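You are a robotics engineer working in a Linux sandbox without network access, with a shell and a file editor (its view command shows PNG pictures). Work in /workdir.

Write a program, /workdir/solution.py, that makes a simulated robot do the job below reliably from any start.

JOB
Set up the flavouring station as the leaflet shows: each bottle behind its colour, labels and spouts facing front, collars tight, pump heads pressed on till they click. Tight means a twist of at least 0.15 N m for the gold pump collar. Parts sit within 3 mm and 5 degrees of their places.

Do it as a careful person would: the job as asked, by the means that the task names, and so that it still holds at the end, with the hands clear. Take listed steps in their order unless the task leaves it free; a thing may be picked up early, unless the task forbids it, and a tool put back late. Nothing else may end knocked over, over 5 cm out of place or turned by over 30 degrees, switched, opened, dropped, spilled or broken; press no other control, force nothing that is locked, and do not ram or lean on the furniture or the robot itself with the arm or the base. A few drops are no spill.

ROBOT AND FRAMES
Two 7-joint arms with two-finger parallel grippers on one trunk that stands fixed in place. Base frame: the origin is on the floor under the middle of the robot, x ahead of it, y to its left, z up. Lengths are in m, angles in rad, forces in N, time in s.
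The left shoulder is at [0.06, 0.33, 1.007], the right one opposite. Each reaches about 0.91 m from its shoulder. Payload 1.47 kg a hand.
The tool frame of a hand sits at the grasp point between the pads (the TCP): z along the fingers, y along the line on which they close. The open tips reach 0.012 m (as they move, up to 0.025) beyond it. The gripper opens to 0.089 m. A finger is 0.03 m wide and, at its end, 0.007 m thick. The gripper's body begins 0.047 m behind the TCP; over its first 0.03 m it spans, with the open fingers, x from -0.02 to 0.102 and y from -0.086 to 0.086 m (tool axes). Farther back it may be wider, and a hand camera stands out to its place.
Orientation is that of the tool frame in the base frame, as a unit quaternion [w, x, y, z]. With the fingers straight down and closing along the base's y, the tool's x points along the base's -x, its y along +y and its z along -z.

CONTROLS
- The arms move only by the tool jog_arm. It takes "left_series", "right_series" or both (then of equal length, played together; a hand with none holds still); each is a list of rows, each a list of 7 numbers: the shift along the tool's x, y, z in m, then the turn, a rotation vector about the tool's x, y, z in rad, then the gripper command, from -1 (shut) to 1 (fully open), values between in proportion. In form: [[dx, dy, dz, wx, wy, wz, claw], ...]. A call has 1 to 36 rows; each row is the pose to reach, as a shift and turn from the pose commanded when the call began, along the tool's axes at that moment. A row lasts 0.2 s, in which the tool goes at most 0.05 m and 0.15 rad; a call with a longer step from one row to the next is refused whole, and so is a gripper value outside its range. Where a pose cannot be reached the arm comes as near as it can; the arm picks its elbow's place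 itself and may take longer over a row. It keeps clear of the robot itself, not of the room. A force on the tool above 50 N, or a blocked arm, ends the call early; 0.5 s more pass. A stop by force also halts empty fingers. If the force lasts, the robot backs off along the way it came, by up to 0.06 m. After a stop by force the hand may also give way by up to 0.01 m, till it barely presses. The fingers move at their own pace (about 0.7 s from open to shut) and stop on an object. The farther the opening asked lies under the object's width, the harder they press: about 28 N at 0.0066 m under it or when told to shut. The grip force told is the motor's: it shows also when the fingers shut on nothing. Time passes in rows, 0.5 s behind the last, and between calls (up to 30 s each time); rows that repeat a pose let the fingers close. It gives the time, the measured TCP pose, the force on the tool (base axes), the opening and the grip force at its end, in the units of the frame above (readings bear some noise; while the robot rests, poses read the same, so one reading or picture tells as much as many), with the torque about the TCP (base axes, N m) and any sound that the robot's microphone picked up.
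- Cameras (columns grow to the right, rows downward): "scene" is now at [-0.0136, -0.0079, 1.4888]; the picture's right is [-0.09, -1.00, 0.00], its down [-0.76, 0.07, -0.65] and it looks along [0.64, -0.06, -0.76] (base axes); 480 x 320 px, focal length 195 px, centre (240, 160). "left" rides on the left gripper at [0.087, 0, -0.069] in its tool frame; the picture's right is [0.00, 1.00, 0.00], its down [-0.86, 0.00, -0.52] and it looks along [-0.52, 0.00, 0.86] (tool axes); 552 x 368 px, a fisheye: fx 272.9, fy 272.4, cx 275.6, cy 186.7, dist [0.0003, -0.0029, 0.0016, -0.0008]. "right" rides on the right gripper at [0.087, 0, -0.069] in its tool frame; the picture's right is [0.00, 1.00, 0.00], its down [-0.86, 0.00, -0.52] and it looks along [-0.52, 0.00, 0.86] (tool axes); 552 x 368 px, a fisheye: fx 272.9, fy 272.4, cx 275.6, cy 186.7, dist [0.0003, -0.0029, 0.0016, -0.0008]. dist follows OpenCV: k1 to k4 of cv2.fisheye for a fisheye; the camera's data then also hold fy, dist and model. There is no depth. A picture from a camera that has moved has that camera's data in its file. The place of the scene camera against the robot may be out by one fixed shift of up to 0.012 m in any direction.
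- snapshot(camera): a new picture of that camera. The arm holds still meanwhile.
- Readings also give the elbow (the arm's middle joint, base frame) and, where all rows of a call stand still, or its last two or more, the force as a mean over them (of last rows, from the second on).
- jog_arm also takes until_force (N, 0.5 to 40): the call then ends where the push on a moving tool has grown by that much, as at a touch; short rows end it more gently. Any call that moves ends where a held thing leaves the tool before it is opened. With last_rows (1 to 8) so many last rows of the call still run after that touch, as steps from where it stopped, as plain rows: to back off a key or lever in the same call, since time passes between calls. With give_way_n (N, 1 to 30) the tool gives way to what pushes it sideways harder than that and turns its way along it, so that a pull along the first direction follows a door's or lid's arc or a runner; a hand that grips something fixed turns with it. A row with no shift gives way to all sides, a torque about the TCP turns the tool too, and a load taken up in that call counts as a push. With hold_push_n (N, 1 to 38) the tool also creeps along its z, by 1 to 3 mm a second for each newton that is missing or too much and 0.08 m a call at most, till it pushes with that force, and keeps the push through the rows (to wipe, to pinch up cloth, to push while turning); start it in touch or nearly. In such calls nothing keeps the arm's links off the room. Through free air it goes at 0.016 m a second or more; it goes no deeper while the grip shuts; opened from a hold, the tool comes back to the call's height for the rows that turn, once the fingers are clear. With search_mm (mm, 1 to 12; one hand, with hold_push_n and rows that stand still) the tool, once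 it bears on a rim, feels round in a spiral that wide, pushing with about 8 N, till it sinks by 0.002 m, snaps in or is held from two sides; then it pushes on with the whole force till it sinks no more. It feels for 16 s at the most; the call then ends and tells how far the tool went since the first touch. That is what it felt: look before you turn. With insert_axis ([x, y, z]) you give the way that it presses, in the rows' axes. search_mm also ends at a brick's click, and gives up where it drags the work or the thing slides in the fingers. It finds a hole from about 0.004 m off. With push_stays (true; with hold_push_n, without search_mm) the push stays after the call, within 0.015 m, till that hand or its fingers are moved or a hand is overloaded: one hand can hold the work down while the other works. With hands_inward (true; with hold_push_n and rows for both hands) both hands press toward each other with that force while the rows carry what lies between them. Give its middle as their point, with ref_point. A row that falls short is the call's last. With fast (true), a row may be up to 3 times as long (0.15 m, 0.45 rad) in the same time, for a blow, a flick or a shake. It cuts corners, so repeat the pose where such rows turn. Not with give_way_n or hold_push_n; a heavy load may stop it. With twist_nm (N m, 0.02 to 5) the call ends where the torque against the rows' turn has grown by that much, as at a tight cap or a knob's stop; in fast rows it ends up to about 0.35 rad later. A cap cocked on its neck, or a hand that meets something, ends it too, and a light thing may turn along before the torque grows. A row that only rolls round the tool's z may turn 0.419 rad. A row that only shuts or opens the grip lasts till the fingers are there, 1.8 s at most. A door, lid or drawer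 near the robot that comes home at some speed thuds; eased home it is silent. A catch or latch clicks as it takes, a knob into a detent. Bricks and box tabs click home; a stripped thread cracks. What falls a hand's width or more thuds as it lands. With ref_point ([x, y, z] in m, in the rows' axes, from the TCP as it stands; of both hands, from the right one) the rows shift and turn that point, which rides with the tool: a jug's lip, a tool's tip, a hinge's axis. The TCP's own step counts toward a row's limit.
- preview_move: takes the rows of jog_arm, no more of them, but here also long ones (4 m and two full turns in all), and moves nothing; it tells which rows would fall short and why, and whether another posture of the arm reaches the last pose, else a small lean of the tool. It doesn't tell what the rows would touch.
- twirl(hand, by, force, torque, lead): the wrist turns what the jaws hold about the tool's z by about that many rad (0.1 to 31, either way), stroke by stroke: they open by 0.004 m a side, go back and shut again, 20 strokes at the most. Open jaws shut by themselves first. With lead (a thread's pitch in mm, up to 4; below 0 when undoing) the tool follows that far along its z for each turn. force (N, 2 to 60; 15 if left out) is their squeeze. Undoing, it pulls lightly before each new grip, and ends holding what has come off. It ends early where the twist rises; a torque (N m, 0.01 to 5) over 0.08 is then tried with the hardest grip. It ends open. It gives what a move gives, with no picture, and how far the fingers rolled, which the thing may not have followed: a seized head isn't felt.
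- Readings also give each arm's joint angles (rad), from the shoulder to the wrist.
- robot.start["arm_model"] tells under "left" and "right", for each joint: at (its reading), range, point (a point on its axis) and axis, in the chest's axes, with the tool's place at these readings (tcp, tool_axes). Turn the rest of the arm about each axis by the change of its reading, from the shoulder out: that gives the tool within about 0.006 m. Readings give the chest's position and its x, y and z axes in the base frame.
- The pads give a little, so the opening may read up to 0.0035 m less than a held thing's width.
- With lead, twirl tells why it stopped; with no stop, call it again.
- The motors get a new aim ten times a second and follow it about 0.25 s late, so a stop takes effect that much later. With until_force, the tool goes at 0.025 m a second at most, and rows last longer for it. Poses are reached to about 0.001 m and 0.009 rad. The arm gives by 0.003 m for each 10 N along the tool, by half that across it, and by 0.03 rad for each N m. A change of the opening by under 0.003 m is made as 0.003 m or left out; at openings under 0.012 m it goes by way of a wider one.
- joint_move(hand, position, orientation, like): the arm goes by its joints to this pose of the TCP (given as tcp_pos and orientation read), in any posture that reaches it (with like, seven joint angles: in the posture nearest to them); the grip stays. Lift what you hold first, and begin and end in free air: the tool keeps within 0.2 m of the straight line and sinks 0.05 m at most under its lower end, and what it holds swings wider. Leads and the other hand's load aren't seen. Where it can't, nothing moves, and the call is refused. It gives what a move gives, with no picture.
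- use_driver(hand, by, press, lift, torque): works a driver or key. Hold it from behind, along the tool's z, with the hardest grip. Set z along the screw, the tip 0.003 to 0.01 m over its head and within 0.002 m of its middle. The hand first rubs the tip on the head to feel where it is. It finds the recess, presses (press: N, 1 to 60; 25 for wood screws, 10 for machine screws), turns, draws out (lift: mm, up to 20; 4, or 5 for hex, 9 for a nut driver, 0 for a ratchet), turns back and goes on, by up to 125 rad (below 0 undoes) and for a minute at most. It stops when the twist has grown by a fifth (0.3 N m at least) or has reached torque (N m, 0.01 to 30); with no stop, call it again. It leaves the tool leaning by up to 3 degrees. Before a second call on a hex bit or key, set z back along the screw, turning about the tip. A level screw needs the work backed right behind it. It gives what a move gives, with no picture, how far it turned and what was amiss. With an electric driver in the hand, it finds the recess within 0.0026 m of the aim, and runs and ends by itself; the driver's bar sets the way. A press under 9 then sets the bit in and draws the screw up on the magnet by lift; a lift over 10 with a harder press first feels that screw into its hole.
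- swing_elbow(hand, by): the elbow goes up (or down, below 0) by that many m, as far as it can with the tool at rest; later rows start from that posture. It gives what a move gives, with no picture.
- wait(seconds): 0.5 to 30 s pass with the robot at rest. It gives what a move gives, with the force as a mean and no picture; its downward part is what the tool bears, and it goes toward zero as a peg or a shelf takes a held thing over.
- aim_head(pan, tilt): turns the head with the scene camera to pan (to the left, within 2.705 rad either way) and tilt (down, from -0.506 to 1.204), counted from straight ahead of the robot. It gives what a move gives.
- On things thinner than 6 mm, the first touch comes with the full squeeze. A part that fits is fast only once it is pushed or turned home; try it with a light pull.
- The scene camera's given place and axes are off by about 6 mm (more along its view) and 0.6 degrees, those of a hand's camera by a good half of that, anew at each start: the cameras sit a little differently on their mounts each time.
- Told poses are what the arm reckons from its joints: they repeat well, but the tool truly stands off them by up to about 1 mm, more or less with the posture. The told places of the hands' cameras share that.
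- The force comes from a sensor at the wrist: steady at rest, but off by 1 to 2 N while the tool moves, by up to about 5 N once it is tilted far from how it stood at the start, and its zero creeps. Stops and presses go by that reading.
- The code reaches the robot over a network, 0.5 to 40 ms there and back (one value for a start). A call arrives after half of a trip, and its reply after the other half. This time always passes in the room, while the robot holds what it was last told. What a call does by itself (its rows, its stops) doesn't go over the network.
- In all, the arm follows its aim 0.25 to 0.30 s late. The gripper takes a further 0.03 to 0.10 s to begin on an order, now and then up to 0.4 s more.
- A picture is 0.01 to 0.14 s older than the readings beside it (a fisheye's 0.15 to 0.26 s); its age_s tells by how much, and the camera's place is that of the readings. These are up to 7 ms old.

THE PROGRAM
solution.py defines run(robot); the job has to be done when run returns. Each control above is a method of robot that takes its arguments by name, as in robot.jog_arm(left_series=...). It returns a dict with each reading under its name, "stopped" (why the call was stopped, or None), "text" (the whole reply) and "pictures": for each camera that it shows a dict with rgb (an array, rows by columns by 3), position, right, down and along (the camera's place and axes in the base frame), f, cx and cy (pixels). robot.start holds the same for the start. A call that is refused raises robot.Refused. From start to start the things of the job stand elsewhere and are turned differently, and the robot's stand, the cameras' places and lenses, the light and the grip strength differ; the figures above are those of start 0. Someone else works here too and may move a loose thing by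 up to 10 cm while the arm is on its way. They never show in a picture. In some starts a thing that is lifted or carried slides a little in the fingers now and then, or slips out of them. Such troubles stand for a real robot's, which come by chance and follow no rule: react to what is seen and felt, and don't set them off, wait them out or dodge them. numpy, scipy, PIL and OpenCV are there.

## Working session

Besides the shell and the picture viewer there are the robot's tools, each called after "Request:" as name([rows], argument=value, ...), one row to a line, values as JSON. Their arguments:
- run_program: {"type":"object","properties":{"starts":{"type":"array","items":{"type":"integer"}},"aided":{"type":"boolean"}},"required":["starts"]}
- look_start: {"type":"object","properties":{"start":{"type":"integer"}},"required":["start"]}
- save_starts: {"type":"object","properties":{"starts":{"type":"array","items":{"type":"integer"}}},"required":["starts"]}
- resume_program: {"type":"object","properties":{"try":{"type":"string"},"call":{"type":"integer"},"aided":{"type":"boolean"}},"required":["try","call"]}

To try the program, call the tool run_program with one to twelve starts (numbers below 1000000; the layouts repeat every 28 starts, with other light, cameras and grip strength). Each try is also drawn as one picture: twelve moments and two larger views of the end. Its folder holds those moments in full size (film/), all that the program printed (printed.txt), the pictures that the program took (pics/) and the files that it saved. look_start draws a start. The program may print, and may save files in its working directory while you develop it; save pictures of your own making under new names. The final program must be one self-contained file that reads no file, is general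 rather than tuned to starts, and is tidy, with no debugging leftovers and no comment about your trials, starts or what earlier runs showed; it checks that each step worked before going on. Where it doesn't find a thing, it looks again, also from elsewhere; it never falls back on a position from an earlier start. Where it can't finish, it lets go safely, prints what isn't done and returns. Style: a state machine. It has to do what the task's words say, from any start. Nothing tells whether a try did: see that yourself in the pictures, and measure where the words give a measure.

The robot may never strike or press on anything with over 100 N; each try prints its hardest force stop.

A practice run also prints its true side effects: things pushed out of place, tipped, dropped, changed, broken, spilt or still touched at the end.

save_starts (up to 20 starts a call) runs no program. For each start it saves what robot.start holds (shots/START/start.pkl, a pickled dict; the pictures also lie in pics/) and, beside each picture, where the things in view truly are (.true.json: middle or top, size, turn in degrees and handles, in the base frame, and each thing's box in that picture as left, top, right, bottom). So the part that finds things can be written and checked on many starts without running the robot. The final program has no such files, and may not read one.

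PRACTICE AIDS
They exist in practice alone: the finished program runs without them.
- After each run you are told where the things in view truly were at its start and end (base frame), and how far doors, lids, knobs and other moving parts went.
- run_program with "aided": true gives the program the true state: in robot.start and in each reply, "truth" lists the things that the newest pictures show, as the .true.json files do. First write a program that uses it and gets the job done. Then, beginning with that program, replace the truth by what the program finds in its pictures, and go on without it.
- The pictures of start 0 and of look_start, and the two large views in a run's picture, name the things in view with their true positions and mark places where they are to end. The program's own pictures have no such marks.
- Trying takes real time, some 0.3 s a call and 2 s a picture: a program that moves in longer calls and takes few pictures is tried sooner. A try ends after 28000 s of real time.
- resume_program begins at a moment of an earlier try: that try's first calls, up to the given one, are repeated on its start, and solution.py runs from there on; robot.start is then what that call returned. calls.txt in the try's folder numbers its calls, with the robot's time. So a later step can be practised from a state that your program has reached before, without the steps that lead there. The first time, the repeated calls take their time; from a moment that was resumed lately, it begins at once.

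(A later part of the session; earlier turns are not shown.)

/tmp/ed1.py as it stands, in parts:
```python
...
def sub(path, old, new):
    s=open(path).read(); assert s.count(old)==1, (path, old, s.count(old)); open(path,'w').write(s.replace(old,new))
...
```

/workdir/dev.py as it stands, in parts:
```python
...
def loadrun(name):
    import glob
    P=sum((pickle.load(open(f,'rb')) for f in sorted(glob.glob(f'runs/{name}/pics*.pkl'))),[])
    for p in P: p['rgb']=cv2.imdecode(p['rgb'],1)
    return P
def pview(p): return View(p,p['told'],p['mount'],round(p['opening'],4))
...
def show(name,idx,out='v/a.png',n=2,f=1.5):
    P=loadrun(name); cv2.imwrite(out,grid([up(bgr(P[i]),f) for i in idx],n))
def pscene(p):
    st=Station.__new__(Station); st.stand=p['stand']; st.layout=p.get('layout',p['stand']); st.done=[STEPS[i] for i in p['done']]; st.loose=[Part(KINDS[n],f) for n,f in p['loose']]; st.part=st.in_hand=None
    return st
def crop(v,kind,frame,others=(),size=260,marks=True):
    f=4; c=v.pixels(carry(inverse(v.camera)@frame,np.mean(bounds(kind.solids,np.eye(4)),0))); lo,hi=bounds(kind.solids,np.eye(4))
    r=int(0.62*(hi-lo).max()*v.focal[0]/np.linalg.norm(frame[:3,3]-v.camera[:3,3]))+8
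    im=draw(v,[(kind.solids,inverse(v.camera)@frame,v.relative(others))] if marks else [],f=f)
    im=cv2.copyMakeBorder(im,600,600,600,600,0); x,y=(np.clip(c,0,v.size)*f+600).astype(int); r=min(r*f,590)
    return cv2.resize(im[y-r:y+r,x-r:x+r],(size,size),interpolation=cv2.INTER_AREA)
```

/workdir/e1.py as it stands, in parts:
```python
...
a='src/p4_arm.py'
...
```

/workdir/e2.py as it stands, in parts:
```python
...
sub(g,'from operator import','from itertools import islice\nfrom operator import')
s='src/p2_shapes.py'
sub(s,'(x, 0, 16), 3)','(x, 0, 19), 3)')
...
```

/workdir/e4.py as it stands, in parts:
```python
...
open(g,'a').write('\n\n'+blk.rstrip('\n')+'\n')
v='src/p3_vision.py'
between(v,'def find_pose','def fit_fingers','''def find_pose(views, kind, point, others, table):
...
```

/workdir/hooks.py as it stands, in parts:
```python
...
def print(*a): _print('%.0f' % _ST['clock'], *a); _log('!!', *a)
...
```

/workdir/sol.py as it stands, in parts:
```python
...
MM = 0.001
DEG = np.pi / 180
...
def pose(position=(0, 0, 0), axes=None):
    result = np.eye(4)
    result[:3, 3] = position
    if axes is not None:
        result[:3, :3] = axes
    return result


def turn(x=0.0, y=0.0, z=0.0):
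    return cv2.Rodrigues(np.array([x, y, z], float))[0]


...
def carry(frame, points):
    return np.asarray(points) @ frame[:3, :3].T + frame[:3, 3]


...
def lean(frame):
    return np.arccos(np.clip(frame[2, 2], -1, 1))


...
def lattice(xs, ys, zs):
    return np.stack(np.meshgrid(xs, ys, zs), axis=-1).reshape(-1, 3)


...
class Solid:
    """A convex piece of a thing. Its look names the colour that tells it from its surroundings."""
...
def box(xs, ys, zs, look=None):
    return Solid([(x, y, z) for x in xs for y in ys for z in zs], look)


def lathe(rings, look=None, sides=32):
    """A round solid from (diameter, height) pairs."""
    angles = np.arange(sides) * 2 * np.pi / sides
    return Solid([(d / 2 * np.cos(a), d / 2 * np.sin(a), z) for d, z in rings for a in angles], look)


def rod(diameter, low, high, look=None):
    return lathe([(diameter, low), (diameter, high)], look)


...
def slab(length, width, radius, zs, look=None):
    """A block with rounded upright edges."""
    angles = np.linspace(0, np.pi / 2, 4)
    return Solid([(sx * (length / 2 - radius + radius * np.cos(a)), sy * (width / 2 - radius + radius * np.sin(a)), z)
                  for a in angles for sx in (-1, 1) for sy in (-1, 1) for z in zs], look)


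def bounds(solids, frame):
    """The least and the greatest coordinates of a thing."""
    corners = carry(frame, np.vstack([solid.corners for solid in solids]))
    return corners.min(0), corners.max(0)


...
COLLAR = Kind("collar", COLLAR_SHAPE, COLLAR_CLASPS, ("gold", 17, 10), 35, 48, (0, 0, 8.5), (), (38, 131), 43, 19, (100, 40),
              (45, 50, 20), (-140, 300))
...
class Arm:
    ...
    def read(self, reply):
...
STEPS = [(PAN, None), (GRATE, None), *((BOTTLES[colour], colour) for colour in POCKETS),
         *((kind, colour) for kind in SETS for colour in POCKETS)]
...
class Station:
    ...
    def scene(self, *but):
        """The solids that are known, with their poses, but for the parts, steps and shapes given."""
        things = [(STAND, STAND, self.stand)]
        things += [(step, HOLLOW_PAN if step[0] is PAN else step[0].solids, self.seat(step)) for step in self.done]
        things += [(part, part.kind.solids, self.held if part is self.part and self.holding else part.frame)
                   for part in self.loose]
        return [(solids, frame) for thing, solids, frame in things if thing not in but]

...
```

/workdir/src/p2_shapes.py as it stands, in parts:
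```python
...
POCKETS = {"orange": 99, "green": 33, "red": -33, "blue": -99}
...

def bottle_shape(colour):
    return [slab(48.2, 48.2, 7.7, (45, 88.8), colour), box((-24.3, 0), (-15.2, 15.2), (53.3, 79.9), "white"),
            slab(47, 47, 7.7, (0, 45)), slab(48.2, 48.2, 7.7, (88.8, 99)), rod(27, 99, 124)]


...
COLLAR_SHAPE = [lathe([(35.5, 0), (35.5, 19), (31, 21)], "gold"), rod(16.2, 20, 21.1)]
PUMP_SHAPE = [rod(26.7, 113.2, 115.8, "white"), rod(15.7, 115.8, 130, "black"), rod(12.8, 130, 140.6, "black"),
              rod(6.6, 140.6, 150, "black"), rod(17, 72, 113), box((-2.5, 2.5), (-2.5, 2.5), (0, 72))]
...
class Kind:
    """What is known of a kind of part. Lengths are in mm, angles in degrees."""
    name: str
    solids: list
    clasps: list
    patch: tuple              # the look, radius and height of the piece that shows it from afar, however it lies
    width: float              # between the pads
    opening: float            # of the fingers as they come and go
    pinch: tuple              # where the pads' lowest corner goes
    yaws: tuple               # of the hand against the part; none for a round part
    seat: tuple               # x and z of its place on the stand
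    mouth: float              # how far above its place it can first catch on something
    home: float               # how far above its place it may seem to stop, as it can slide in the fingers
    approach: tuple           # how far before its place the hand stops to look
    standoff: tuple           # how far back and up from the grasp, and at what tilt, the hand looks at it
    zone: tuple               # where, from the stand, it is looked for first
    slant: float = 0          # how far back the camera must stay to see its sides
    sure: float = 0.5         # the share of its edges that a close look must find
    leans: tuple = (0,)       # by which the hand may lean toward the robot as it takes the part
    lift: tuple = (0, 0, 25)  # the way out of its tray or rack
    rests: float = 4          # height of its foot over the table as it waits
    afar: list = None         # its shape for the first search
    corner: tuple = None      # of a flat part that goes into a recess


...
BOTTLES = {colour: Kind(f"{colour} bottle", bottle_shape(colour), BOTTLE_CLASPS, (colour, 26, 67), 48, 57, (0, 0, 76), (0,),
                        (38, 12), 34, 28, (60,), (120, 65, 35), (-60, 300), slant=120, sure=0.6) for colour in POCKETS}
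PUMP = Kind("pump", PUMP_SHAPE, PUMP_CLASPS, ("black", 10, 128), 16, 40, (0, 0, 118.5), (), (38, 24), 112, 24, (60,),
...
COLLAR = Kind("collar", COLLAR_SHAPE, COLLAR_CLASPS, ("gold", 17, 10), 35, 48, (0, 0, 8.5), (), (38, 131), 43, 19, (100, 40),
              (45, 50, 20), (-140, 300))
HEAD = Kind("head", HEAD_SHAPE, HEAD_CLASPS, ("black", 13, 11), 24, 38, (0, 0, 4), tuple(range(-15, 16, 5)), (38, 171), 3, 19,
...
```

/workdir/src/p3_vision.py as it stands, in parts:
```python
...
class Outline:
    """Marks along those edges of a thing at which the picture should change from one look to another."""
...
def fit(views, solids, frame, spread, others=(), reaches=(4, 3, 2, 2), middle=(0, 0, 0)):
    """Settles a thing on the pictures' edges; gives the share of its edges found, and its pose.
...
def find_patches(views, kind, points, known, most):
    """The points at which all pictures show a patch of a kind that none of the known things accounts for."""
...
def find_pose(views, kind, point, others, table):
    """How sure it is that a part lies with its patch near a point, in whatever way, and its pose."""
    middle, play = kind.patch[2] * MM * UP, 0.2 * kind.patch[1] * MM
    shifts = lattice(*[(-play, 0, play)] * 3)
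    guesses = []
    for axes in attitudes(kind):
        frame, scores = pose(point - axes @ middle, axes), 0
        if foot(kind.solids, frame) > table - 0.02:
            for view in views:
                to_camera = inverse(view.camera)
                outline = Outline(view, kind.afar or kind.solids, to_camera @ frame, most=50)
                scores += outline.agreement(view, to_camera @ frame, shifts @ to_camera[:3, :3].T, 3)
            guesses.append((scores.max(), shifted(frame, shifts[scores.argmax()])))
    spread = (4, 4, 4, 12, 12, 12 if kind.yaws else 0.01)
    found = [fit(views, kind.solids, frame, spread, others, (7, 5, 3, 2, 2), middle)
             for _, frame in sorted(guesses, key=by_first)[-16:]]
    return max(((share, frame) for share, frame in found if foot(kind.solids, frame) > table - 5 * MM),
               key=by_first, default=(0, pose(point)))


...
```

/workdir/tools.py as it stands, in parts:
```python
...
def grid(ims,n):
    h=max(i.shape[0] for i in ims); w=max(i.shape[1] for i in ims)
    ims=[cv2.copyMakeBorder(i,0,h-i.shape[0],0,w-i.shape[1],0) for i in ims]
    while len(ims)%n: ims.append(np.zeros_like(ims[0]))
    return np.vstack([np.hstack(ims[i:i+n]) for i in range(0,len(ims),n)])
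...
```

```bash
cd /workdir; cat hooks.py drill.py mk.sh mkd.sh build.sh lg.sh dl.sh; cat dev.py
```

```text
# ======== development hooks (not part of the final program)
import pickle as _pk, time as _tm, traceback as _tb
np.set_printoptions(precision=1, suppress=True, linewidth=220)
_LOG = open('log.txt', 'w'); _PICS = []; _ST = {'state': '', 'truth': [], 'clock': 0, 'n': 0}
_print = print
def _log(*a): _print(*a, file=_LOG, flush=True)
def print(*a): _print('%.0f' % _ST['clock'], *a); _log('!!', *a)
class _Proxy:
    def __init__(s, r): s._r = r; s.start = r.start; s.Refused = r.Refused
    def __getattr__(s, k):
        def call(**kw):
            r = getattr(s._r, k)(**kw); _ST['n'] += 1; _ST['clock'] = r.get('clock', _ST['clock'])
            if k == 'snapshot':
                _ST['truth'] = r.get('truth') or []; S = _ST['S']; arm = S.arms[kw['camera'] == 'right']
                p = dict(r['pictures'][kw['camera']]); p.update(tag=_ST['state'], note=_ST.get('note'), layout=S.layout, step=S.step and STEPS.index(S.step), cam=kw['camera'], truth=r.get('truth'), tcp=arm.tool[:3, 3], R=arm.tool[:3, :3], opening=arm.opening,
                    told=arm.mount_told, mount=arm.mount, stand=S.stand, in_hand=S.in_hand, done=[STEPS.index(d) for d in S.done], loose=[(q.kind.name, q.frame) for q in S.loose], part=S.part and (S.part.kind.name, S.part.frame))
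                p['rgb'] = cv2.imencode('.png', p['rgb'])[1]; _PICS.append(p); _log('  #%d pic %d' % (_ST['n'], len(_PICS) - 1))
            else:
                h = kw.get('hand') or ('left' if 'left_series' in kw else 'right')
                _log('  #%d %.1f %s %s n=%d %s' % (_ST['n'], _ST['clock'], k[:4], h[0], len(kw.get(h + '_series', [])), {a: b for a, b in kw.items() if a in ('until_force', 'twist_nm', 'hold_push_n', 'search_mm')} or ''),
                     np.array(r[h + '_tcp_pos']) * 1e3, 'F', np.array(r[h + '_wrist_force']), 'T %.2f %.2f %.2f' % tuple(r[h + '_ft_torque']), 'op %.1f' % (r[h + '_opening'] * 1e3), 'J', np.array(r[h + '_joint angles']), (r['stopped'] or '')[:14] if 'changed by as much' in (r['stopped'] or '') else (r['stopped'] or '')[:250], r.get('heard') or '', *['%s=%s' % (a, str(b)[:200]) for a, b in r.items() if not a.startswith(('left_', 'right_', 'chest', 'head pan')) and a not in ('clock', 'stopped', 'text', 'pictures', 'truth', 'heard')])
            return r
        return call
_NAMES = {'drip pan': 'drip pan', 'grate': 'grate', 'orange bottle': 'caramel', 'green bottle': 'mint', 'red bottle': 'cherry', 'blue bottle': 'blueberry', 'pump': 'tube', 'collar': 'collar', 'head': 'head', 'stand': 'syrup stand'}
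def _cmp(name, solids, F):
    P = carry(F, np.vstack([s.points for s in solids])); L = np.vstack([s.points for s in solids]); c = carry(F, (L.min(0) + L.max(0)) / 2)
    T = [t for t in _ST['truth'] if _NAMES[name] in t['name']]
    if not T: return '-'
    t = min(T, key=lambda t: np.linalg.norm(c - t['centre']))
    return '%s dyaw %.1f tilt %.1f/%s' % ((c - t['centre']) * 1e3, (heading(F) / DEG - t['yaw'] - 90 + 180) % 360 - 180, lean(F) / DEG, t['tilt'])
def _wrap(name):
    f = getattr(Station, name)
    def g(s, *a, **kw):
        old = _ST['state']; _ST['state'] = name; t = _tm.process_time()
        if not a and name != 'lay_down': _log(name.upper(), s.step and (s.step[0].name, s.step[1]))
        if name in ('inspect', 'look_twice'): _ST['note'] = a[1 if name == 'inspect' else 0]
        try: r = f(s, *a, **kw)
        finally: _ST['state'] = old
        if name in ('calibrate', 'check_stand', 'note_stand'): _log('  stand', _cmp('stand', STAND, s.stand), *([np.r_[unscrew(q.mount_error)[:3] * 1e3, unscrew(q.mount_error)[3:] / DEG] for q in s.arms] if name == 'calibrate' else []))
        if name == 'survey': _log('  known', [(q.kind.name[:6], (q.frame[:2, 3] * 1e3).round().tolist()) for q in s.loose if q.kind in a[1]])
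        if name == 'dip': _log('  dip', r, 'height %.1f' % (s.height() * 1e3))
        if name == 'takes_stem': _log('  takes', r, 'height %.1f' % (s.height() * 1e3))
        if name == 'see_stand' and s.holding: _log('  carried', _cmp(s.part.kind.name, s.part.kind.solids, s.held))
        if name == 'see_target': _log('  target', (s.target - s.seat(s.step))[:3, 3] * 1e3, _cmp('pump', PUMP.solids, shifted(s.seat((PUMP, s.step[1])), (s.target - s.seat(s.step))[:3, 3])) if s.step[0] in (COLLAR, HEAD) else '')
        if name == 'locate': _log('  part', s.part.kind.name, _cmp(s.part.kind.name, s.part.kind.solids, s.part.frame), s.arm.name, 'tilt %.0f yaw %.0f' % (np.arccos(-s.grip[2, 2]) / DEG, np.arctan2(*ahead(s.grip)[1::-1]) / DEG))
        if name == 'close_in': _log('  seen', _cmp(s.part.kind.name, s.part.kind.solids, s.part.frame))
        if name == 'grasp' and s.holding: s.arm.snapshot(); _log('  lifted', _cmp(s.part.kind.name, s.part.kind.solids, s.held))
        if name == 'inspect': _log('  inspected', a[1] * 1e3, 'share %.2f' % r[0], 'at', carry(inverse(s.stand), carry(r[1], a[0].patch[2] * MM * UP)) * 1e3, 'z', (r[1][:3, 2] * 100).round(), 'x', (r[1][:3, 0] * 100).round(), _cmp(a[0].name, a[0].solids, r[1]))
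        if name == 'lay_down': _log('  laid', 'lean %.0f heading %.0f foot %.1f' % (lean(s.held) / DEG, heading(s.held) / DEG, 1e3 * (foot(s.part.kind.solids, s.held) - s.stand[2, 3])))
        if name == 'tighten': _log('  turned %.0f' % (s.part.turned / DEG))
        if name in ('insert', 'tuck'): _log('  height %.1f' % (s.height() * 1e3))
        if name == 'verify': _log('  placed', s.step[0].name, _cmp(s.step[0].name, s.step[0].solids, s.seat(s.step)))
        if _tm.process_time() - t > 3: _log('  cpu', name, round(_tm.process_time() - t, 1))
        return r
    g.__name__ = name; setattr(Station, name, g)
for _n in 'find_stand calibrate choose locate close_in grasp bring tuck regrip insert tighten press release finish see_stand note_stand check_stand survey dip takes_stem push see_target verify recover give_up seek judge pick_up inspect lay_down look_twice'.split():
    if hasattr(Station, _n): _wrap(_n)
_fit = fit
def fit(view, solids, *a, **k):
    r = _fit(view, solids, *a, **k)
    if _ST['state'] in ('see_stand', 'see_target', 'locate', 'close_in', 'verify'): _log('  share %.2f' % r[0])
    return r
_regrasp = choose_regrasp
def choose_regrasp(arms, kind, frame, *a):
    r = arm, take, land, width, settled = _regrasp(arms, kind, frame, *a); d = lambda T: 'yaw %.0f tilt %.0f' % (np.arctan2(*ahead(T)[1::-1]) / DEG, np.arctan2(T[:3, 2] @ ahead(T), -T[2, 2]) / DEG); L = land @ inverse(take) @ settled
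    _log('  plan', arm.name, 'w', width, d(take), '->', d(land), 'lean %.0f heading %.0f' % (lean(L) / DEG, heading(L) / DEG)); return r
def run(robot):
    S = _ST['S'] = globals().get('Drill', Station)(_Proxy(robot))
    try: S.run()
    except Exception: _log(_tb.format_exc()); _print(_tb.format_exc()[-600:])
    finally: [_pk.dump(_PICS[i:i + 60], open('pics%d.pkl' % (i // 60), 'wb')) for i in range(0, len(_PICS), 60)]; _print('done', len(S.done), 'of', len(STEPS), 'clock', _ST['clock'])


# ======== drop drill (development only)
class Drill(Station):
    PLAN = 'h c h c h h bo po bg pg g n'
    def __init__(s, robot):
        super().__init__(robot)
        s.rng = np.random.default_rng(int(abs(robot.start['left_tcp_pos'][0] + robot.start['right_tcp_pos'][1]) * 1e4))
        col = dict(o='orange', g='green', r='red', b='blue')
        s.plan = [dict(h=(HEAD, 'green'), c=(COLLAR, 'green'), g=(GRATE, None), n=(PAN, None))[w] if len(w) == 1 else ((BOTTLES[col[w[1]]] if w[0] == 'b' else PUMP), col[w[1]]) for w in s.PLAN.split()]
        s.dropped = False
    step = property(lambda s: s.plan[0] if s.plan else None)
    def calibrate(s):
        r = Station.calibrate(s); s.survey(s.zone(COLLAR.zone), [COLLAR, HEAD]); s.survey(s.zone(GRATE.zone), [GRATE, PAN]); return r
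    def advance(s, word):
        print('DRILL', s.step[0].name, word, 'setbacks', s.setbacks); s.plan.pop(0); s.dropped = False; s.part = s.last = s.in_hand = None; s.setbacks = s.balks = 0
        for a in s.arms: a.handicap = 0
        return s.choose
    def bring(s):
        arm, kind, u = s.arm, s.part.kind, s.rng.uniform
        if not s.dropped:
            s.dropped, s.origin = True, s.part.frame
            small = kind in (HEAD, COLLAR); side = np.sign(s.part.frame[1, 3] - s.stand[1, 3])
            x, y = (u(-150, -70), u(-100, 100)) if small else (u(-150, -120), side * u(0, 200))
            z = u(60, 190) if small else u(60, 140) if kind is PUMP else u(40, 70)
            a = 35 if small else 8
            tool = s.stand @ pose(np.array([x, y, z]) * MM) @ inverse(s.in_hand)
            s.travel(shifted(tool, 0.02 * UP)); arm.go(pose(tool[:3, 3], turn(u(-a, a) * DEG, u(-a, a / 3) * DEG, 0) @ tool[:3, :3]))
            _log('DROP', kind.name, round(x), round(y), round(z)); arm.fingers(0.07); arm.rest(); arm.fingers(SHUT)
            raise Trouble('drill drop')
        if kind is PUMP or kind in BOTTLES.values(): return Station.bring(s)
        back = s.origin @ inverse(s.in_hand)
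        if kind.corner: back = s.refuge if kind is PAN else s.stand @ pose((-0.12, -0.3, 0.004)) @ inverse(s.in_hand) if 0 else back
        s.refuge = back; s.lay_down(); s.let_go(); s.part.frame = s.origin; s.part.touched = False
        return s.advance('OK')
    def tick_off(s):
        s.loose.remove(s.part); s.done.append(s.step); return s.advance('OK')
    def seek(s):
        r = Station.seek(s)
        return s.give_up if r == s.choose else r
    def give_up(s):
        try: s.free_hand()
        except Exception as e: print('free', e)
        if s.step[0] in BOTTLES.values() and len(s.plan) > 1 and s.plan[1][0] is PUMP: s.plan.pop(1)
        if s.part in s.loose: s.part.kind = copy(s.part.kind)
        return s.advance('FAILED')
#!/bin/sh
cd /workdir && ./build.sh && cat sol.py hooks.py > solution.py && python3 -c "import solution"
#!/bin/sh
# drill build: ./mkd.sh 'h c ...'
cd /workdir && ./build.sh && cat sol.py hooks.py drill.py > solution.py && [ -n "$1" ] && echo "Drill.PLAN = '$1'" >> solution.py; python3 -c "import solution"
#!/bin/sh
cd /workdir && cat src/p[0-9]*.py > ${1:-sol.py}
#!/bin/sh
# lg.sh run from-pattern nlines
sed -E "s/(left|right) joints allow[^]]*\]//; s/stopped in row [0-9]+ \((left|right) hand\)=.*//; s/ +/ /g; s/'//g" runs/$1/log.txt | awk -v p="$2" -v k="${4:-1}" '$0~p{c++} c>=k' | head -${3:-40} | cut -c1-${W:-200}
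#!/bin/sh
# digest of a drill log
grep -E '^(DROP|!!|  inspected|  plan|  laid)' runs/$1/log.txt | sed -E "s/ +/ /g; s/\. / /g; s/\.\]/]/g; s/the commanded pose.*//" | uniq | cut -c1-${W:-190} | sed -n "${2:-1},${3:-60}p"
from tools import *
import sol as S
from sol import *
np.set_printoptions(precision=2,suppress=True,linewidth=200)
def campose(p): return pose(p['position'],Rotation.from_matrix(np.array([p[k] for k in('right','down','along')]).T).as_matrix())
def told(P,h):
    L=[inverse(pose(p['tcp'],p['R']))@campose(p) for p in P if p['cam']==h]
    return L[0]@screw(np.mean([unscrew(inverse(L[0])@l) for l in L],0))
def view(p,T,M=None): return View(p,T,T if M is None else M,p['opening'])
def tpose(t):
    return pose([*t['centre'][:2],t['foot_top_z'][0]],turn(z=(t['yaw']+90)*DEG))
def find_t(P,name):
    out={}
    for p in P:
        for t in p['truth'] or []:
            if name in t['name']: out[tuple(t['centre'])]=t
    return list(out.values())
def draw(v,items,f=3,roi=None,gamma=0.8,reach=2):
    im=up(np.ascontiguousarray(v.rgb[:,:,::-1]),f); im=(255*(im/255.)**gamma).astype(np.uint8)
    allp=[]
    for solids,frame,others in items:
        o=Outline(v,solids,frame,others); off,c=o.measure(v,reach); allp.append(o.pixels)
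        for q,n,d,cc in zip(o.pixels,o.normals,off,c):
            a=((q+.5)*f-.5); col=(0,255,0) if cc>.5 and abs(d)<.5 else (0,255,255) if cc>.5 and abs(d)<1 else (0,0,255)
            cv2.circle(im,tuple((a*16).astype(int)),16,col,-1,cv2.LINE_AA,4)
    if roi=='auto':
        q=np.vstack(allp)
        if len(q):
            a=np.maximum(q.min(0)-15,0).astype(int); b=(q.max(0)+15).astype(int); im=im[a[1]*f:b[1]*f,a[0]*f:b[0]*f]
    elif roi: im=im[roi[1]*f:roi[3]*f,roi[0]*f:roi[2]*f]
    return im
from scipy.spatial import cKDTree
def bundle(sights,makers,dims,dsig,groups,reaches=(5,4,3,2,2,2)):
    """sights: (view,makerkey,arg,[group keys],place(*xs),others(*xs)); makers[key](dims,arg)->solids; groups: key->sigma array"""
    dims=dict(dims); names=list(dsig); idx={}; n=len(names)
    for k,s in groups.items(): idx[k]=np.arange(n,n+len(s)); n+=len(s)
    sig=np.r_[[dsig[k] for k in names],np.concatenate([np.array(s,float) for s in groups.values()])]
    x=np.zeros(n); d0=dict(dims)
    for reach in reaches:
        cur={**d0,**{k:d0[k]+x[i]*sig[i] for i,k in enumerate(names)}}
        cache={}; rows=[]
        for v,mk,arg,gs,place,others in sights:
            if (mk,arg) not in cache:
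                base=makers[mk](cur,arg); pert=[]
                P0=np.vstack([s.points for s in base]); T0=0
                for k in names:
                    sh=makers[mk]({**cur,k:cur[k]+0.1},arg); D=[]
                    for a,b in zip(base,sh):
                        dd=np.zeros_like(a.points)
                        if True:
                            _,j=cKDTree(np.c_[b.points,0.01*np.abs(b.marks[1])]).query(np.c_[a.points,0.01*np.abs(a.marks[1])])
                            dd=b.points[j]-a.points; dd-=(dd*b.marks[1][j]).sum(1)[:,None]*b.marks[1][j]; dd[np.linalg.norm(dd,axis=1)>0.0003]=0
                        D.append(dd/0.1)
                    pert.append(np.vstack(D))
                cache[mk,arg]=base,cKDTree(P0),pert
            base,tree,pert=cache[mk,arg]
            xs=lambda x:[x[idx[g]]*sig[idx[g]] for g in gs]
            F=place(*xs(x)); o=Outline(v,base,F,others(*xs(x)))
            if len(o.points)<5: continue
            off,c=o.measure(v,reach); j=tree.query(o.points)[1]
            f=lambda F,P:((v.pixels(carry(F,P))-o.pixels)*o.normals).sum(1)
            cols=[];J=[]
            for i,k in enumerate(names): cols.append(i); J.append(f(F,o.points+pert[i][j]*0.01)/0.01*sig[i])
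            for g in gs:
                for i in idx[g]:
                    y=x.copy(); y[i]+=0.01; cols.append(i); J.append(f(place(*xs(y)),o.points)/0.01)
            rows.append((np.array(cols),np.array(J).T,-off,c*min(1,40/len(c))/.09,mk))
        x0=x.copy()
        for scale in (reach,reach/2,reach/4,reach/4):
            H=np.eye(n); g=np.zeros(n); st={}
            for cols,J,r,w,mk in rows:
                e=r+J@(x-x0)[cols]; ww=w/(1+(e/scale)**2)**2
                H[np.ix_(cols,cols)]+=J.T@(ww[:,None]*J); g[cols]+=J.T@(ww*(J@x0[cols]-r)); st.setdefault(mk,[]).append(np.abs(e[w>0]))
            x=np.linalg.solve(H,g)
    sd=np.sqrt(np.diag(np.linalg.inv(H)))*sig
    print({k:'%.2f±%.2f'%(d0[k]+x[i]*sig[i],sd[i]) for i,k in enumerate(names)})
    print({k:(round(np.median(np.concatenate(e)),2),round((np.concatenate(e)<1).mean(),2)) for k,e in st.items()})
    return {**d0,**{k:d0[k]+x[i]*sig[i] for i,k in enumerate(names)}},{k:x[i]*sig[i] for k,i in idx.items()}
def loadrun(name):
    import glob
    P=sum((pickle.load(open(f,'rb')) for f in sorted(glob.glob(f'runs/{name}/pics*.pkl'))),[])
    for p in P: p['rgb']=cv2.imdecode(p['rgb'],1)
    return P
def pview(p): return View(p,p['told'],p['mount'],round(p['opening'],4))
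KINDS={k.name:k for k in [PAN,GRATE,PUMP,COLLAR,HEAD,*BOTTLES.values()]}
def show(name,idx,out='v/a.png',n=2,f=1.5):
    P=loadrun(name); cv2.imwrite(out,grid([up(bgr(P[i]),f) for i in idx],n))
def pscene(p):
    st=Station.__new__(Station); st.stand=p['stand']; st.layout=p.get('layout',p['stand']); st.done=[STEPS[i] for i in p['done']]; st.loose=[Part(KINDS[n],f) for n,f in p['loose']]; st.part=st.in_hand=None
    return st
def crop(v,kind,frame,others=(),size=260,marks=True):
    f=4; c=v.pixels(carry(inverse(v.camera)@frame,np.mean(bounds(kind.solids,np.eye(4)),0))); lo,hi=bounds(kind.solids,np.eye(4))
    r=int(0.62*(hi-lo).max()*v.focal[0]/np.linalg.norm(frame[:3,3]-v.camera[:3,3]))+8
    im=draw(v,[(kind.solids,inverse(v.camera)@frame,v.relative(others))] if marks else [],f=f)
    im=cv2.copyMakeBorder(im,600,600,600,600,0); x,y=(np.clip(c,0,v.size)*f+600).astype(int); r=min(r*f,590)
    return cv2.resize(im[y-r:y+r,x-r:x+r],(size,size),interpolation=cv2.INTER_AREA)
```

```bash
cd /workdir; cat s2.py; cat s3.py; cat mock.py | head -70; cat /tmp/ed1.py; cat > s5.py <<'E'
from dev import *
import sys
for run in ['018_start1','018_start2','018_start10','018_start19']:
    P=loadrun(run)
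    out=[]
    for i,p in enumerate(P):
        if p['tag']=='look_twice' and p['step'] is not None and i+1<len(P) and P[i+1]['tag']=='look_twice' and np.allclose(p['note'],P[i+1]['note']) and p['note'][2]>p['stand'][2,3]+0.001:
            k=STEPS[p['step']][0]
            T=[t for t in p['truth'] or [] if k.name.split()[-1] in t['name']]
            t=min(T,key=lambda t:np.linalg.norm(np.array(t['centre'])-p['note'])) if T else None
            out.append((i,k.name[:6],t and np.linalg.norm(np.array(t['centre'])-p['note'])<0.04 and t['tilt']))
    print(run,out)
E
python3 s5.py
```

```text
from dev import *
import time
out=[]
for run,guess,pairs in (('017_start32',(0.565,0.04),[(128,129),(139,141),(142,143)]),('017_start69',(0.64,-0.085),[(109,110),(112,114),(116,119),(120,121)])):
    P=loadrun(run)
    for pr in pairs:
        V=[pview(P[i]) for i in pr]; st=pscene(P[pr[1]]); t=time.time()
        across=np.arange(-.2,.2,.0039); pts=np.r_[guess,.75]+(.05,.03,0)+lattice(across,across,np.arange(.008,.14,.0078))
        F=find_patches(V,HEAD,pts[st.on_table(pts)],st.scene(),3)
        print(run,pr,'base %.0f'%(1e3*distance(V[0].camera,V[1].camera)),[ (f*1e3).round() for f in F],'%.1fs'%(time.time()-t))
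        if not F: continue
        f=min(F,key=lambda f:np.linalg.norm(f[:2]-guess))
        sh,fr=find_pose(V,HEAD,f,st.scene(),.75); print('   share %.2f'%sh,fr[:3,3]*1e3,fr[:3,2],fr[:3,0],'%.1fs'%(time.time()-t))
        out+=[crop(v,HEAD,fr,st.scene()) for v in V]
cv2.imwrite('v/a.png',grid(out,6))
from dev import *
import time,sys
class R: start=pickle.load(open('shots/0/start.pkl','rb'))
rng=np.random.default_rng(int(sys.argv[1]))
d=lambda T:'yaw %4.0f tilt %3.0f'%(np.arctan2(*ahead(T)[1::-1])/DEG,np.arctan2(T[:3,2]@ahead(T),-T[2,2])/DEG)
for kind,rots in ((HEAD,[(90,0),(-90,0),(180,0),(0,0)]),(COLLAR,[(90,0),(180,0)]),(PUMP,[(88,0)]*3),(BOTTLES['red'],[(90,0),(0,90),(0,0)]),(PAN,[(0,10)]),(GRATE,[(0,10)])):
  for a,b in rots:
    st=Station(R); st.stand=st.layout=pose((rng.uniform(.64,.74),rng.uniform(-.09,.1),.75)); st.done=STEPS[:[s[0] for s in STEPS].index(kind)]
    F=pose(axes=turn(z=rng.uniform(-3.14,3.14) if not kind.corner else .3)@turn(x=a*DEG)@turn(y=b*DEG)); lo,hi=bounds(kind.solids,F)
    F=shifted(F,carry(st.stand,(rng.uniform(-.19,-.14),rng.uniform(-.15,.15),0))-np.r_[(lo+hi)[:2]/2,lo[2]]); t=time.time()
    for k in range(3):
        try: arm,take,land,w,settled=choose_regrasp(st.arms,kind,F,st.bench[:3,3],st.seat(st.step),cloud(st.scene()),lambda:0)
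        except Trouble as e: print(kind.name,e); break
        L=land@inverse(take)@settled
        q0=arm.chain.posture(shifted(take,.2*UP)); way=[arm.chain.way(a_,b_) for a_,b_ in ((arm.chain.posture(arm.home),shifted(take,.2*UP)),(q0,shifted(take,.04*UP)),(q0,shifted(land,.2*UP)),(arm.chain.posture(shifted(land,.2*UP)),shifted(land,.05*UP)))]
        print(kind.name[:6],a,b,arm.name[0],'w',w,d(take),'->',d(land),'lean %.0f head %.0f fall %.0f'%(lean(L)/DEG,heading(L)/DEG,1e3*(foot(kind.solids,L)-.75)),[w and len(w) for w in way],'stiff %.0f %.0f'%(stiffness(arm,take),stiffness(arm,land)),'%.0fs'%(time.time()-t))
        F=shifted(L,(.75-foot(kind.solids,L))*UP)
        if lean(L)<.1 and abs(skew(kind,L))<.5: break
# kinematic dry run: no pictures, truth stands in for vision
from dev import *
import sys,time
class Robot:
    class Refused(Exception): pass
    def __init__(s,st):
        s.start=pickle.load(open('shots/%d/start.pkl'%st,'rb')); s.r={k:v for k,v in s.start.items()}; s.r['stopped']=None
        s.ch={h:Chain(s.start['arm_model'][h],s.start['chest position']) for h in('left','right')}
        s.q={h:np.array(s.start[h+'_joint angles']) for h in s.ch}; s.cmd={h:s.ch[h].forward(s.q[h])[0] for h in s.ch}
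        s.n=s.hops=0; s.warn=[]; s.S=None; s.elb=0
    def out(s,h):
        T=s.ch[h].forward(s.q[h])[0]; x,y,z,w=Rotation.from_matrix(T[:3,:3]).as_quat(); s.n+=1
        s.r.update({h+'_tcp_pos':T[:3,3],h+'_orientation':[w,x,y,z],h+'_joint angles':s.q[h]})
        q=s.q[h]; s.elb=max(s.elb,(1 if h=='left' else -1)*np.sin(q[0])*np.sin(q[1])*.293)
        if np.abs(q[:6:2]).max()>2 and s.S.layout is not None or abs(q[6])>2.97: s.w('limit %s'%q)
        return dict(s.r)
    def w(s,t): s.warn.append('%s %s %s'%(s.S.step and title(s.S.step),s.S.state,t))
    def joint_move(s,hand,position,orientation,like):
        w,x,y,z=orientation; G=pose(position,Rotation.from_quat([x,y,z,w]).as_matrix()); c=s.ch[hand]; like=np.array(like)
        if distance(c.forward(like)[0],G)>.002: s.w('unreach %s'%G[:3,3])
        if like[3]<.42 or like[3]>2.92: s.w('J4 %s %s'%(G[:3,3],like))
        A=c.forward(s.q[hand])[0]; F=[c.forward(s.q[hand]+t*(like-s.q[hand]))[0] for t in(.25,.5,.75)]
        dev=max(distance(a,b) for a,b in zip(F,between(A,G,(.25,.5,.75))))
        if dev>.012 and s.S.layout is not None: s.w('dev %.0f %s %s'%(dev*1e3,s.q[hand],like))
        s.q[hand]=like; s.cmd[hand]=G; s.hops+=1; s.r['stopped']=None; return s.out(hand)
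    def jog_arm(s,**k):
        h='left' if 'left_series' in k else 'right'; c=s.ch[h]; C=s.cmd[h]; q0=s.q[h]; prev=np.eye(4); s.r['stopped']=None; s.r['heard']=''
        for row in k[h+'_series']:
            d=unscrew(inverse(prev)@screw(np.array(row[:6]))); prev=screw(np.array(row[:6]))
            if np.linalg.norm(d[:3])>.05 or np.linalg.norm(d[3:])>.15: s.w('long row')
            G=C@prev; q=s.q[h]
            for _ in range(8):
                T,J=c.forward(q); e=np.r_[G[:3,3]-T[:3,3],unscrew(G@inverse(T))[3:]]
                q=q+J.T@np.linalg.solve(J@J.T+1e-5*np.eye(6),e)
            if np.abs(q-s.q[h]).max()>.35: s.w('race %.2f %s'%(np.abs(q-s.q[h]).max(),q))
            s.q[h]=q
        s.cmd[h]=G; op=(row[6]+1)/2*FULL_OPENING; S=s.S
        s.r[h+'_opening']=op if op>0 else S.part.kind.width*MM
        s.r[h+'_ft_torque']=[0,0,0]
        if S.state=='press' and len(S.done)!=15 or S.state=='push' and k.get('until_force')==30: s.r['heard']='snap'
        if S.state=='push' and k.get('until_force')==3.5: s.r['stopped']='touch'
        if 'twist_nm' in k and S.part.turned>1000*DEG: s.r['stopped']='twist'; s.r[h+'_ft_torque']=[0,0,.3]
        return s.out(h)
class M(Station):
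    def run(s):
        state=s.find_stand
        while state: s.state=state.__name__; state=state()
    def search_stand(s,v,c): return 1,s.true_stand
    def calibrate(s):
        for arm in s.arms:
            s.take_arm(arm)
            for a in (-32,0,32): arm.glide(arm.facing(carry(s.stand,(-.02,0,.02)),.3,a*DEG))
        s.layout=s.stand
        for kinds in ([PUMP],list(BOTTLES.values())): s.survey(s.zone(kinds[0].zone),kinds)
        return s.choose
    def spot(s,v,kind,c): s.loose+=[p for p in s.all if p.kind is kind]
    def recognise(s,v,k,f,r,o): return 1,f
    def takes_stem(s): Station.takes_stem(s); return True
    tl=[]
    def grasp(s):
        s.tl=s.tl+[s.arm.name[0]+'%.0f'%(tilt_of(s.grip)/DEG)+('/%.0f'%(s.stroke/DEG) if s.part.mounted else '')]
        return Station.grasp(s)
_h=Chain.way
def way(c,a,g):
    p=_h(c,a,g)
    if p is None: r.w('noway %s'%g[:3,3])
    elif len(p)>9: r.w('fallback %d %s %s'%(len(p),a,p[-1]))
    return p
Chain.way=way
S.fit=lambda v,so,f,*a,**k:(1,f)
import re
def sub(path, old, new):
    s=open(path).read(); assert s.count(old)==1, (path, old, s.count(old)); open(path,'w').write(s.replace(old,new))
def between(path, a, b, new):
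    s=open(path).read(); i=s.index(a); j=s.index(b,i) if b else len(s); open(path,'w').write(s[:i]+new+s[j:])
018_start1 [(17, 'head', 89), (22, 'head', 89), (27, 'head', np.False_), (29, 'head', np.False_), (33, 'head', np.False_), (38, 'head', np.False_), (43, 'head', np.False_), (45, 'head', np.False_), (50, 'head', np.False_), (52, 'head', np.False_), (56, 'head', np.False_), (58, 'head', np.False_), (63, 'head', np.False_), (65, 'head', np.False_), (69, 'head', np.False_), (71, 'head', np.False_), (75, 'head', np.False_), (77, 'head', np.False_), (81, 'head', np.False_), (85, 'head', np.False_), (93, 'collar', 90), (97, 'collar', 0), (108, 'head', np.False_), (110, 'head', np.False_), (114, 'head', np.False_), (116, 'head', np.False_), (120, 'head', np.False_), (125, 'head', np.False_), (130, 'head', np.False_), (134, 'head', np.False_), (138, 'head', np.False_)]
018_start2 [(17, 'head', 90), (19, 'head', np.False_), (23, 'head', np.False_), (28, 'head', np.False_), (30, 'head', np.False_), (34, 'head', 90), (38, 'head', 90), (42, 'head', np.False_), (46, 'head', np.False_), (50, 'head', np.False_), (55, 'head', np.False_), (60, 'head', np.False_), (62, 'head', np.False_), (66, 'head', 90), (70, 'head', 90), (74, 'head', np.False_), (78, 'head', np.False_), (82, 'head', np.False_), (86, 'head', np.False_), (90, 'head', np.False_), (98, 'collar', 0), (103, 'collar', np.False_), (105, 'collar', np.False_), (109, 'collar', 10), (113, 'collar', 0), (117, 'collar', 90), (121, 'collar', 0), (126, 'collar', 180), (130, 'collar', 90), (135, 'collar', 180), (139, 'collar', 90), (143, 'collar', 0), (154, 'head', np.False_)]
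018_start10 [(18, 'head', 168), (22, 'head', np.False_), (24, 'head', np.False_), (29, 'head', np.False_), (31, 'head', np.False_), (35, 'head', np.False_), (37, 'head', np.False_), (41, 'head', 180), (45, 'head', 180), (49, 'head', 180), (53, 'head', 180), (57, 'head', 90), (61, 'head', 90), (66, 'head', 0), (77, 'collar', 90), (81, 'collar', 0), (92, 'head', 0), (103, 'orange', 78), (105, 'orange', np.False_), (111, 'orange', np.False_), (113, 'orange', np.False_), (117, 'orange', np.False_), (119, 'orange', np.False_), (123, 'orange', 78), (125, 'orange', np.False_), (131, 'orange', np.False_), (133, 'orange', np.False_), (137, 'orange', np.False_)]
018_start19 [(18, 'head', 180), (23, 'head', 180), (27, 'head', 11), (32, 'head', 0)]
```

```bash
cd /workdir; cat > s6.py <<'E'
from dev import *
out=[]
for run,idx in (('018_start1',(93,97)),('018_start2',(98,113,121,126,135,143)),('018_start10',(81,))):
    P=loadrun(run)
    for i in idx:
        p=P[i]; t=min([t for t in p['truth'] if 'collar' in t['name']],key=lambda t:np.linalg.norm(np.array(t['centre'])-p['note']))
        F=pose(np.array(t['centre'])-(0,0,.0105))
        for j in (i,i+1):
            im=crop(pview(P[j]),COLLAR,F,size=200,marks=False); cv2.putText(im,'%d %d'%(j,t['tilt']),(3,14),0,.5,(0,255,0),1); out.append(im)
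cv2.imwrite('v/a.png',grid(out,6))
E
python3 s6.py
```

```text
(no output)
```

View /workdir/v/a.png

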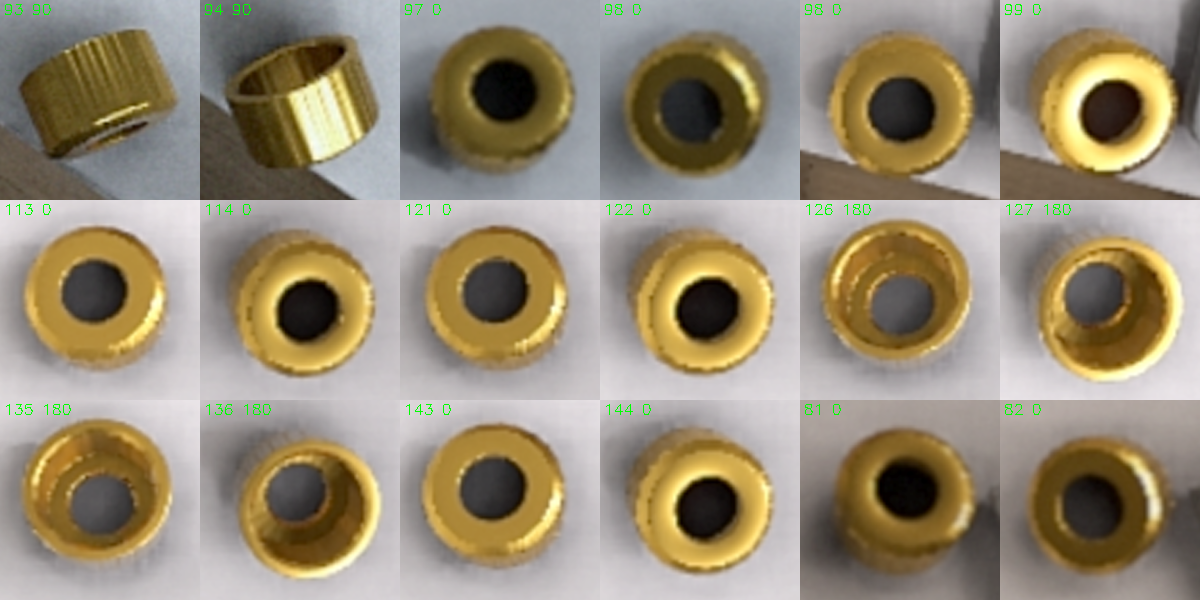

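```bash
cd /workdir; python3 -c "
from dev import *
show('018_start10',[103,104,123,124],f=1.2)
P=loadrun('018_start10'); print([t for t in P[103]['truth'] if 'caramel' in t['name']])"
```

```text
[{'name': 'square caramel bottle', 'centre': [0.691, 0.157, 0.798], 'size': [0.048, 0.048, 0.124], 'yaw': -61.0, 'tilt': 78, 'foot_top_z': [0.76, 0.837]}]
```

View /workdir/v/a.png

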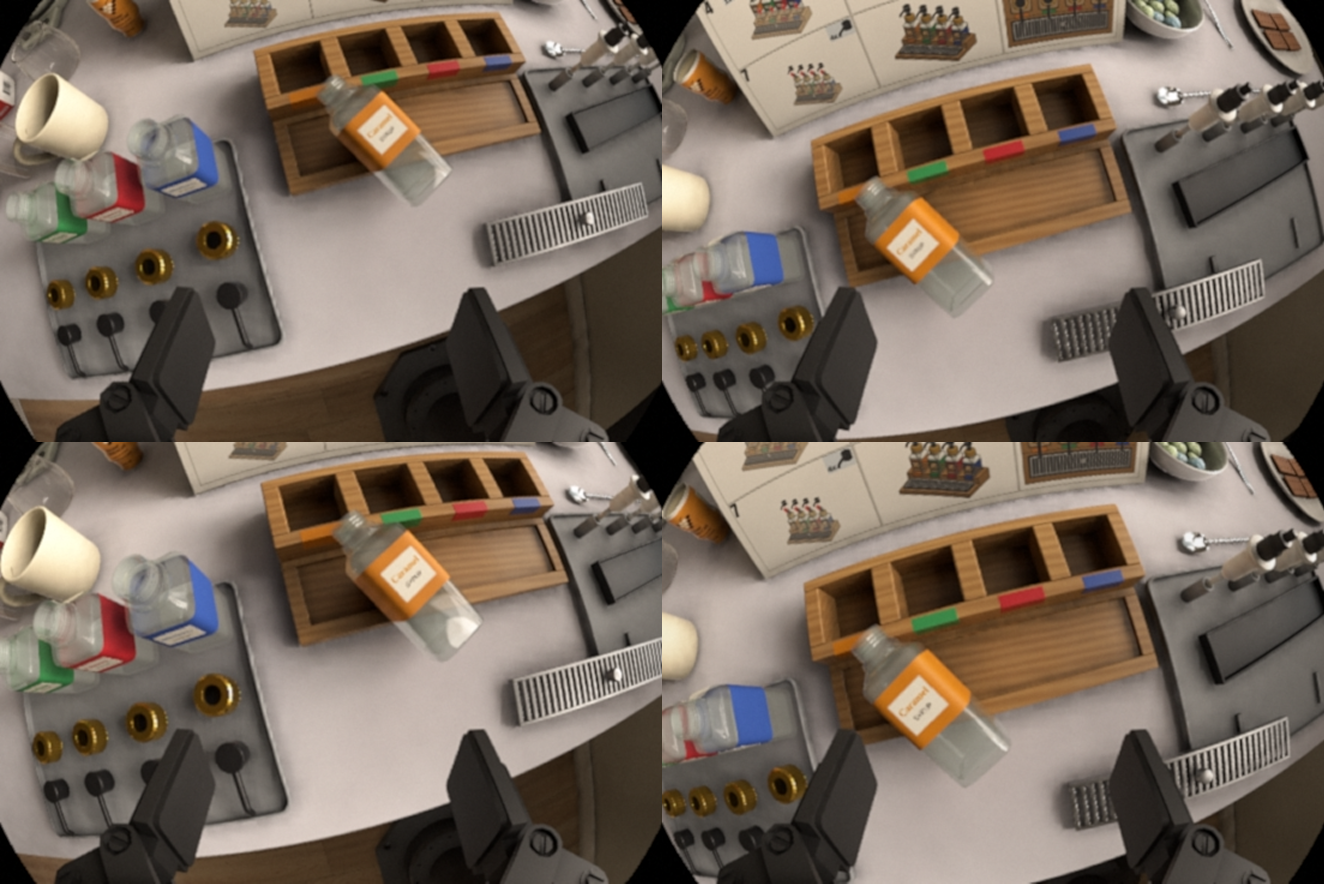

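```bash
cd /workdir; cp -r src v/src_run018; cat > /tmp/e.py <<'E'
exec(open('/tmp/ed1.py').read())
p='src/p2_shapes.py'
sub(p,'''def bottle_shape(colour):
    return [slab(48.2, 48.2, 7.7, (45, 88.8), colour), box((-24.3, 0), (-15.2, 15.2), (53.3, 79.9), "white"),
            slab(47, 47, 7.7, (0, 45)), slab(48.2, 48.2, 7.7, (88.8, 99)), rod(27, 99, 124)]
''','''def bottle_shape(colour, glass=None):
    return [slab(48.2, 48.2, 7.7, (45, 88.8), colour), box((-24.3, 0), (-15.2, 15.2), (53.3, 79.9), "white"),
            slab(47, 47, 7.7, (0, 45), glass), slab(48.2, 48.2, 7.7, (88.8, 99), glass), rod(27, 99, 124, glass)]
''')
sub(p,'''PUMP_SHAPE =''','''HOLLOW_COLLAR = [lathe([(35.5, 19), (31, 21)], "gold"), rod(16.2, 18.9, 21.1)]
HOLLOW_COLLAR += [Solid([turn(z=(first + more) * DEG) @ (radius, 0, z) for more in (0, 15, 30) for radius in (15, 17.8)
                         for z in (0, 19)], "gold") for first in range(0, 360, 30)]
PUMP_SHAPE =''')
sub(p,'''    corner: tuple = None ''','''    detail: list = None       # and for telling which way up it lies
    corner: tuple = None ''')
sub(p,'''slant=120, sure=0.6) for colour in POCKETS}''','''slant=120, sure=0.6,
                        detail=bottle_shape(colour, "shiny")) for colour in POCKETS}''')
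sub(p,'''(45, 50, 20), (-140, 300))''','''(45, 50, 20), (-140, 300), detail=HOLLOW_COLLAR)''')
p='src/p3_vision.py'
sub(p,'''    found = [fit(views, kind.solids, frame, spread, others, (7, 5, 3, 2, 2), middle)
             for _, frame in sorted(guesses, key=by_first)[-16:]]''','''    found = [fit(views, kind.detail or kind.solids, frame, spread, others, (7, 5, 3, 2, 2), middle)
             for _, frame in sorted(guesses, key=by_first)[-16:]]''')
sub(p,"Outline(view, kind.afar or kind.solids, to_camera @ frame, most=50)","Outline(view, kind.afar or kind.detail or kind.solids, to_camera @ frame, most=50)")
E
python3 /tmp/e.py; ./build.sh; cat > s6.py <<'E'
from dev import *
import time,sys
out=[]
_fit=S.fit; L=[]
def spy(*a,**k): r=_fit(*a,**k); L.append(r); return r
S.fit=spy
for run,idx in (('018_start1',(93,97)),('018_start2',(98,109,113,117,121,126,130,135,139,143)),('018_start10',(77,81,103,123))):
    P=loadrun(run)
    for i in idx:
        p=P[i]; kind=STEPS[p['step']][0]; t=min(p['truth'],key=lambda t:np.linalg.norm(np.array(t['centre'])-p['note']))
        V=[pview(P[j]) for j in (i,i+1)]; st=pscene(p); known=st.scene(); point=p['note']; t0=time.time(); L.clear()
        across = np.linspace(-1, 1, 17) * kind.patch[1] * MM
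        point = next(iter(find_patches(V, kind, point + lattice(across, across, 2 * across), known, 1)), point)
        sh,F=find_pose(V,kind,point,known,p['stand'][2,3])
        lo,hi=bounds(kind.solids,np.eye(4))
        rival=max([s for s,f in L if f[:3,2]@F[:3,2]<.5],default=0)
        print(run,i,kind.name,'true tilt',t['tilt'],'share %.2f rival %.2f lean %.0f'%(sh,rival,lean(F)/DEG),(carry(F,(lo+hi)/2)-t['centre'])*1e3,F[:3,2],'%.1fs'%(time.time()-t0))
E
python3 s6.py
```

```text
018_start1 93 collar true tilt 90 share 0.81 rival 0.76 lean 90 [0.22 0.24 1.78] [-0.5  -0.86  0.01] 1.5s
018_start1 97 collar true tilt 0 share 0.95 rival 0.63 lean 1 [0.1  0.55 1.23] [-0.01 -0.01  1.  ] 1.6s
018_start2 98 collar true tilt 0 share 0.89 rival 0.59 lean 0 [-0.02  0.26  1.4 ] [ 0.   -0.01  1.  ] 1.6s
018_start2 109 collar true tilt 10 share 0.54 rival 0.46 lean 173 [-2.66  1.26 20.21] [ 0.12  0.03 -0.99] 1.6s
018_start2 113 collar true tilt 0 share 0.97 rival 0.61 lean 1 [-0.22  0.78  1.33] [-0.   -0.01  1.  ] 1.6s
018_start2 117 collar true tilt 90 share 0.89 rival 0.83 lean 90 [0.28 1.06 1.23] [-0.64  0.77  0.  ] 1.6s
018_start2 121 collar true tilt 0 share 0.96 rival 0.60 lean 1 [0.08 0.8  0.89] [-0.01 -0.01  1.  ] 1.6s
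018_start2 126 collar true tilt 180 share 0.73 rival 0.59 lean 179 [0.32 0.65 1.8 ] [ 0.01  0.01 -1.  ] 1.6s
018_start2 130 collar true tilt 90 share 0.84 rival 0.81 lean 88 [-0.36  1.02  0.44] [0.62 0.79 0.03] 1.5s
018_start2 135 collar true tilt 180 share 0.77 rival 0.65 lean 179 [0.52 0.46 2.17] [ 0.01  0.02 -1.  ] 1.5s
018_start2 139 collar true tilt 90 share 0.85 rival 0.78 lean 89 [0.34 1.18 0.88] [0.65 0.76 0.02] 1.6s
018_start2 143 collar true tilt 0 share 0.95 rival 0.62 lean 1 [0.18 1.52 1.62] [-0.01 -0.01  1.  ] 1.5s
018_start10 77 collar true tilt 90 share 0.87 rival 0.76 lean 88 [-0.5  -0.54  0.36] [0.45 0.89 0.03] 1.7s
018_start10 81 collar true tilt 0 share 0.91 rival 0.65 lean 2 [-0.72  0.09  1.27] [0.03 0.01 1.  ] 1.7s
018_start10 103 orange bottle true tilt 78 share 0.55 rival 0.55 lean 101 [5.72 3.01 2.99] [-0.84 -0.5  -0.19] 6.3s
018_start10 123 orange bottle true tilt 78 share 0.33 rival 0.29 lean 99 [-9.64 -6.63 12.15] [ 0.81  0.56 -0.16] 6.8s
```

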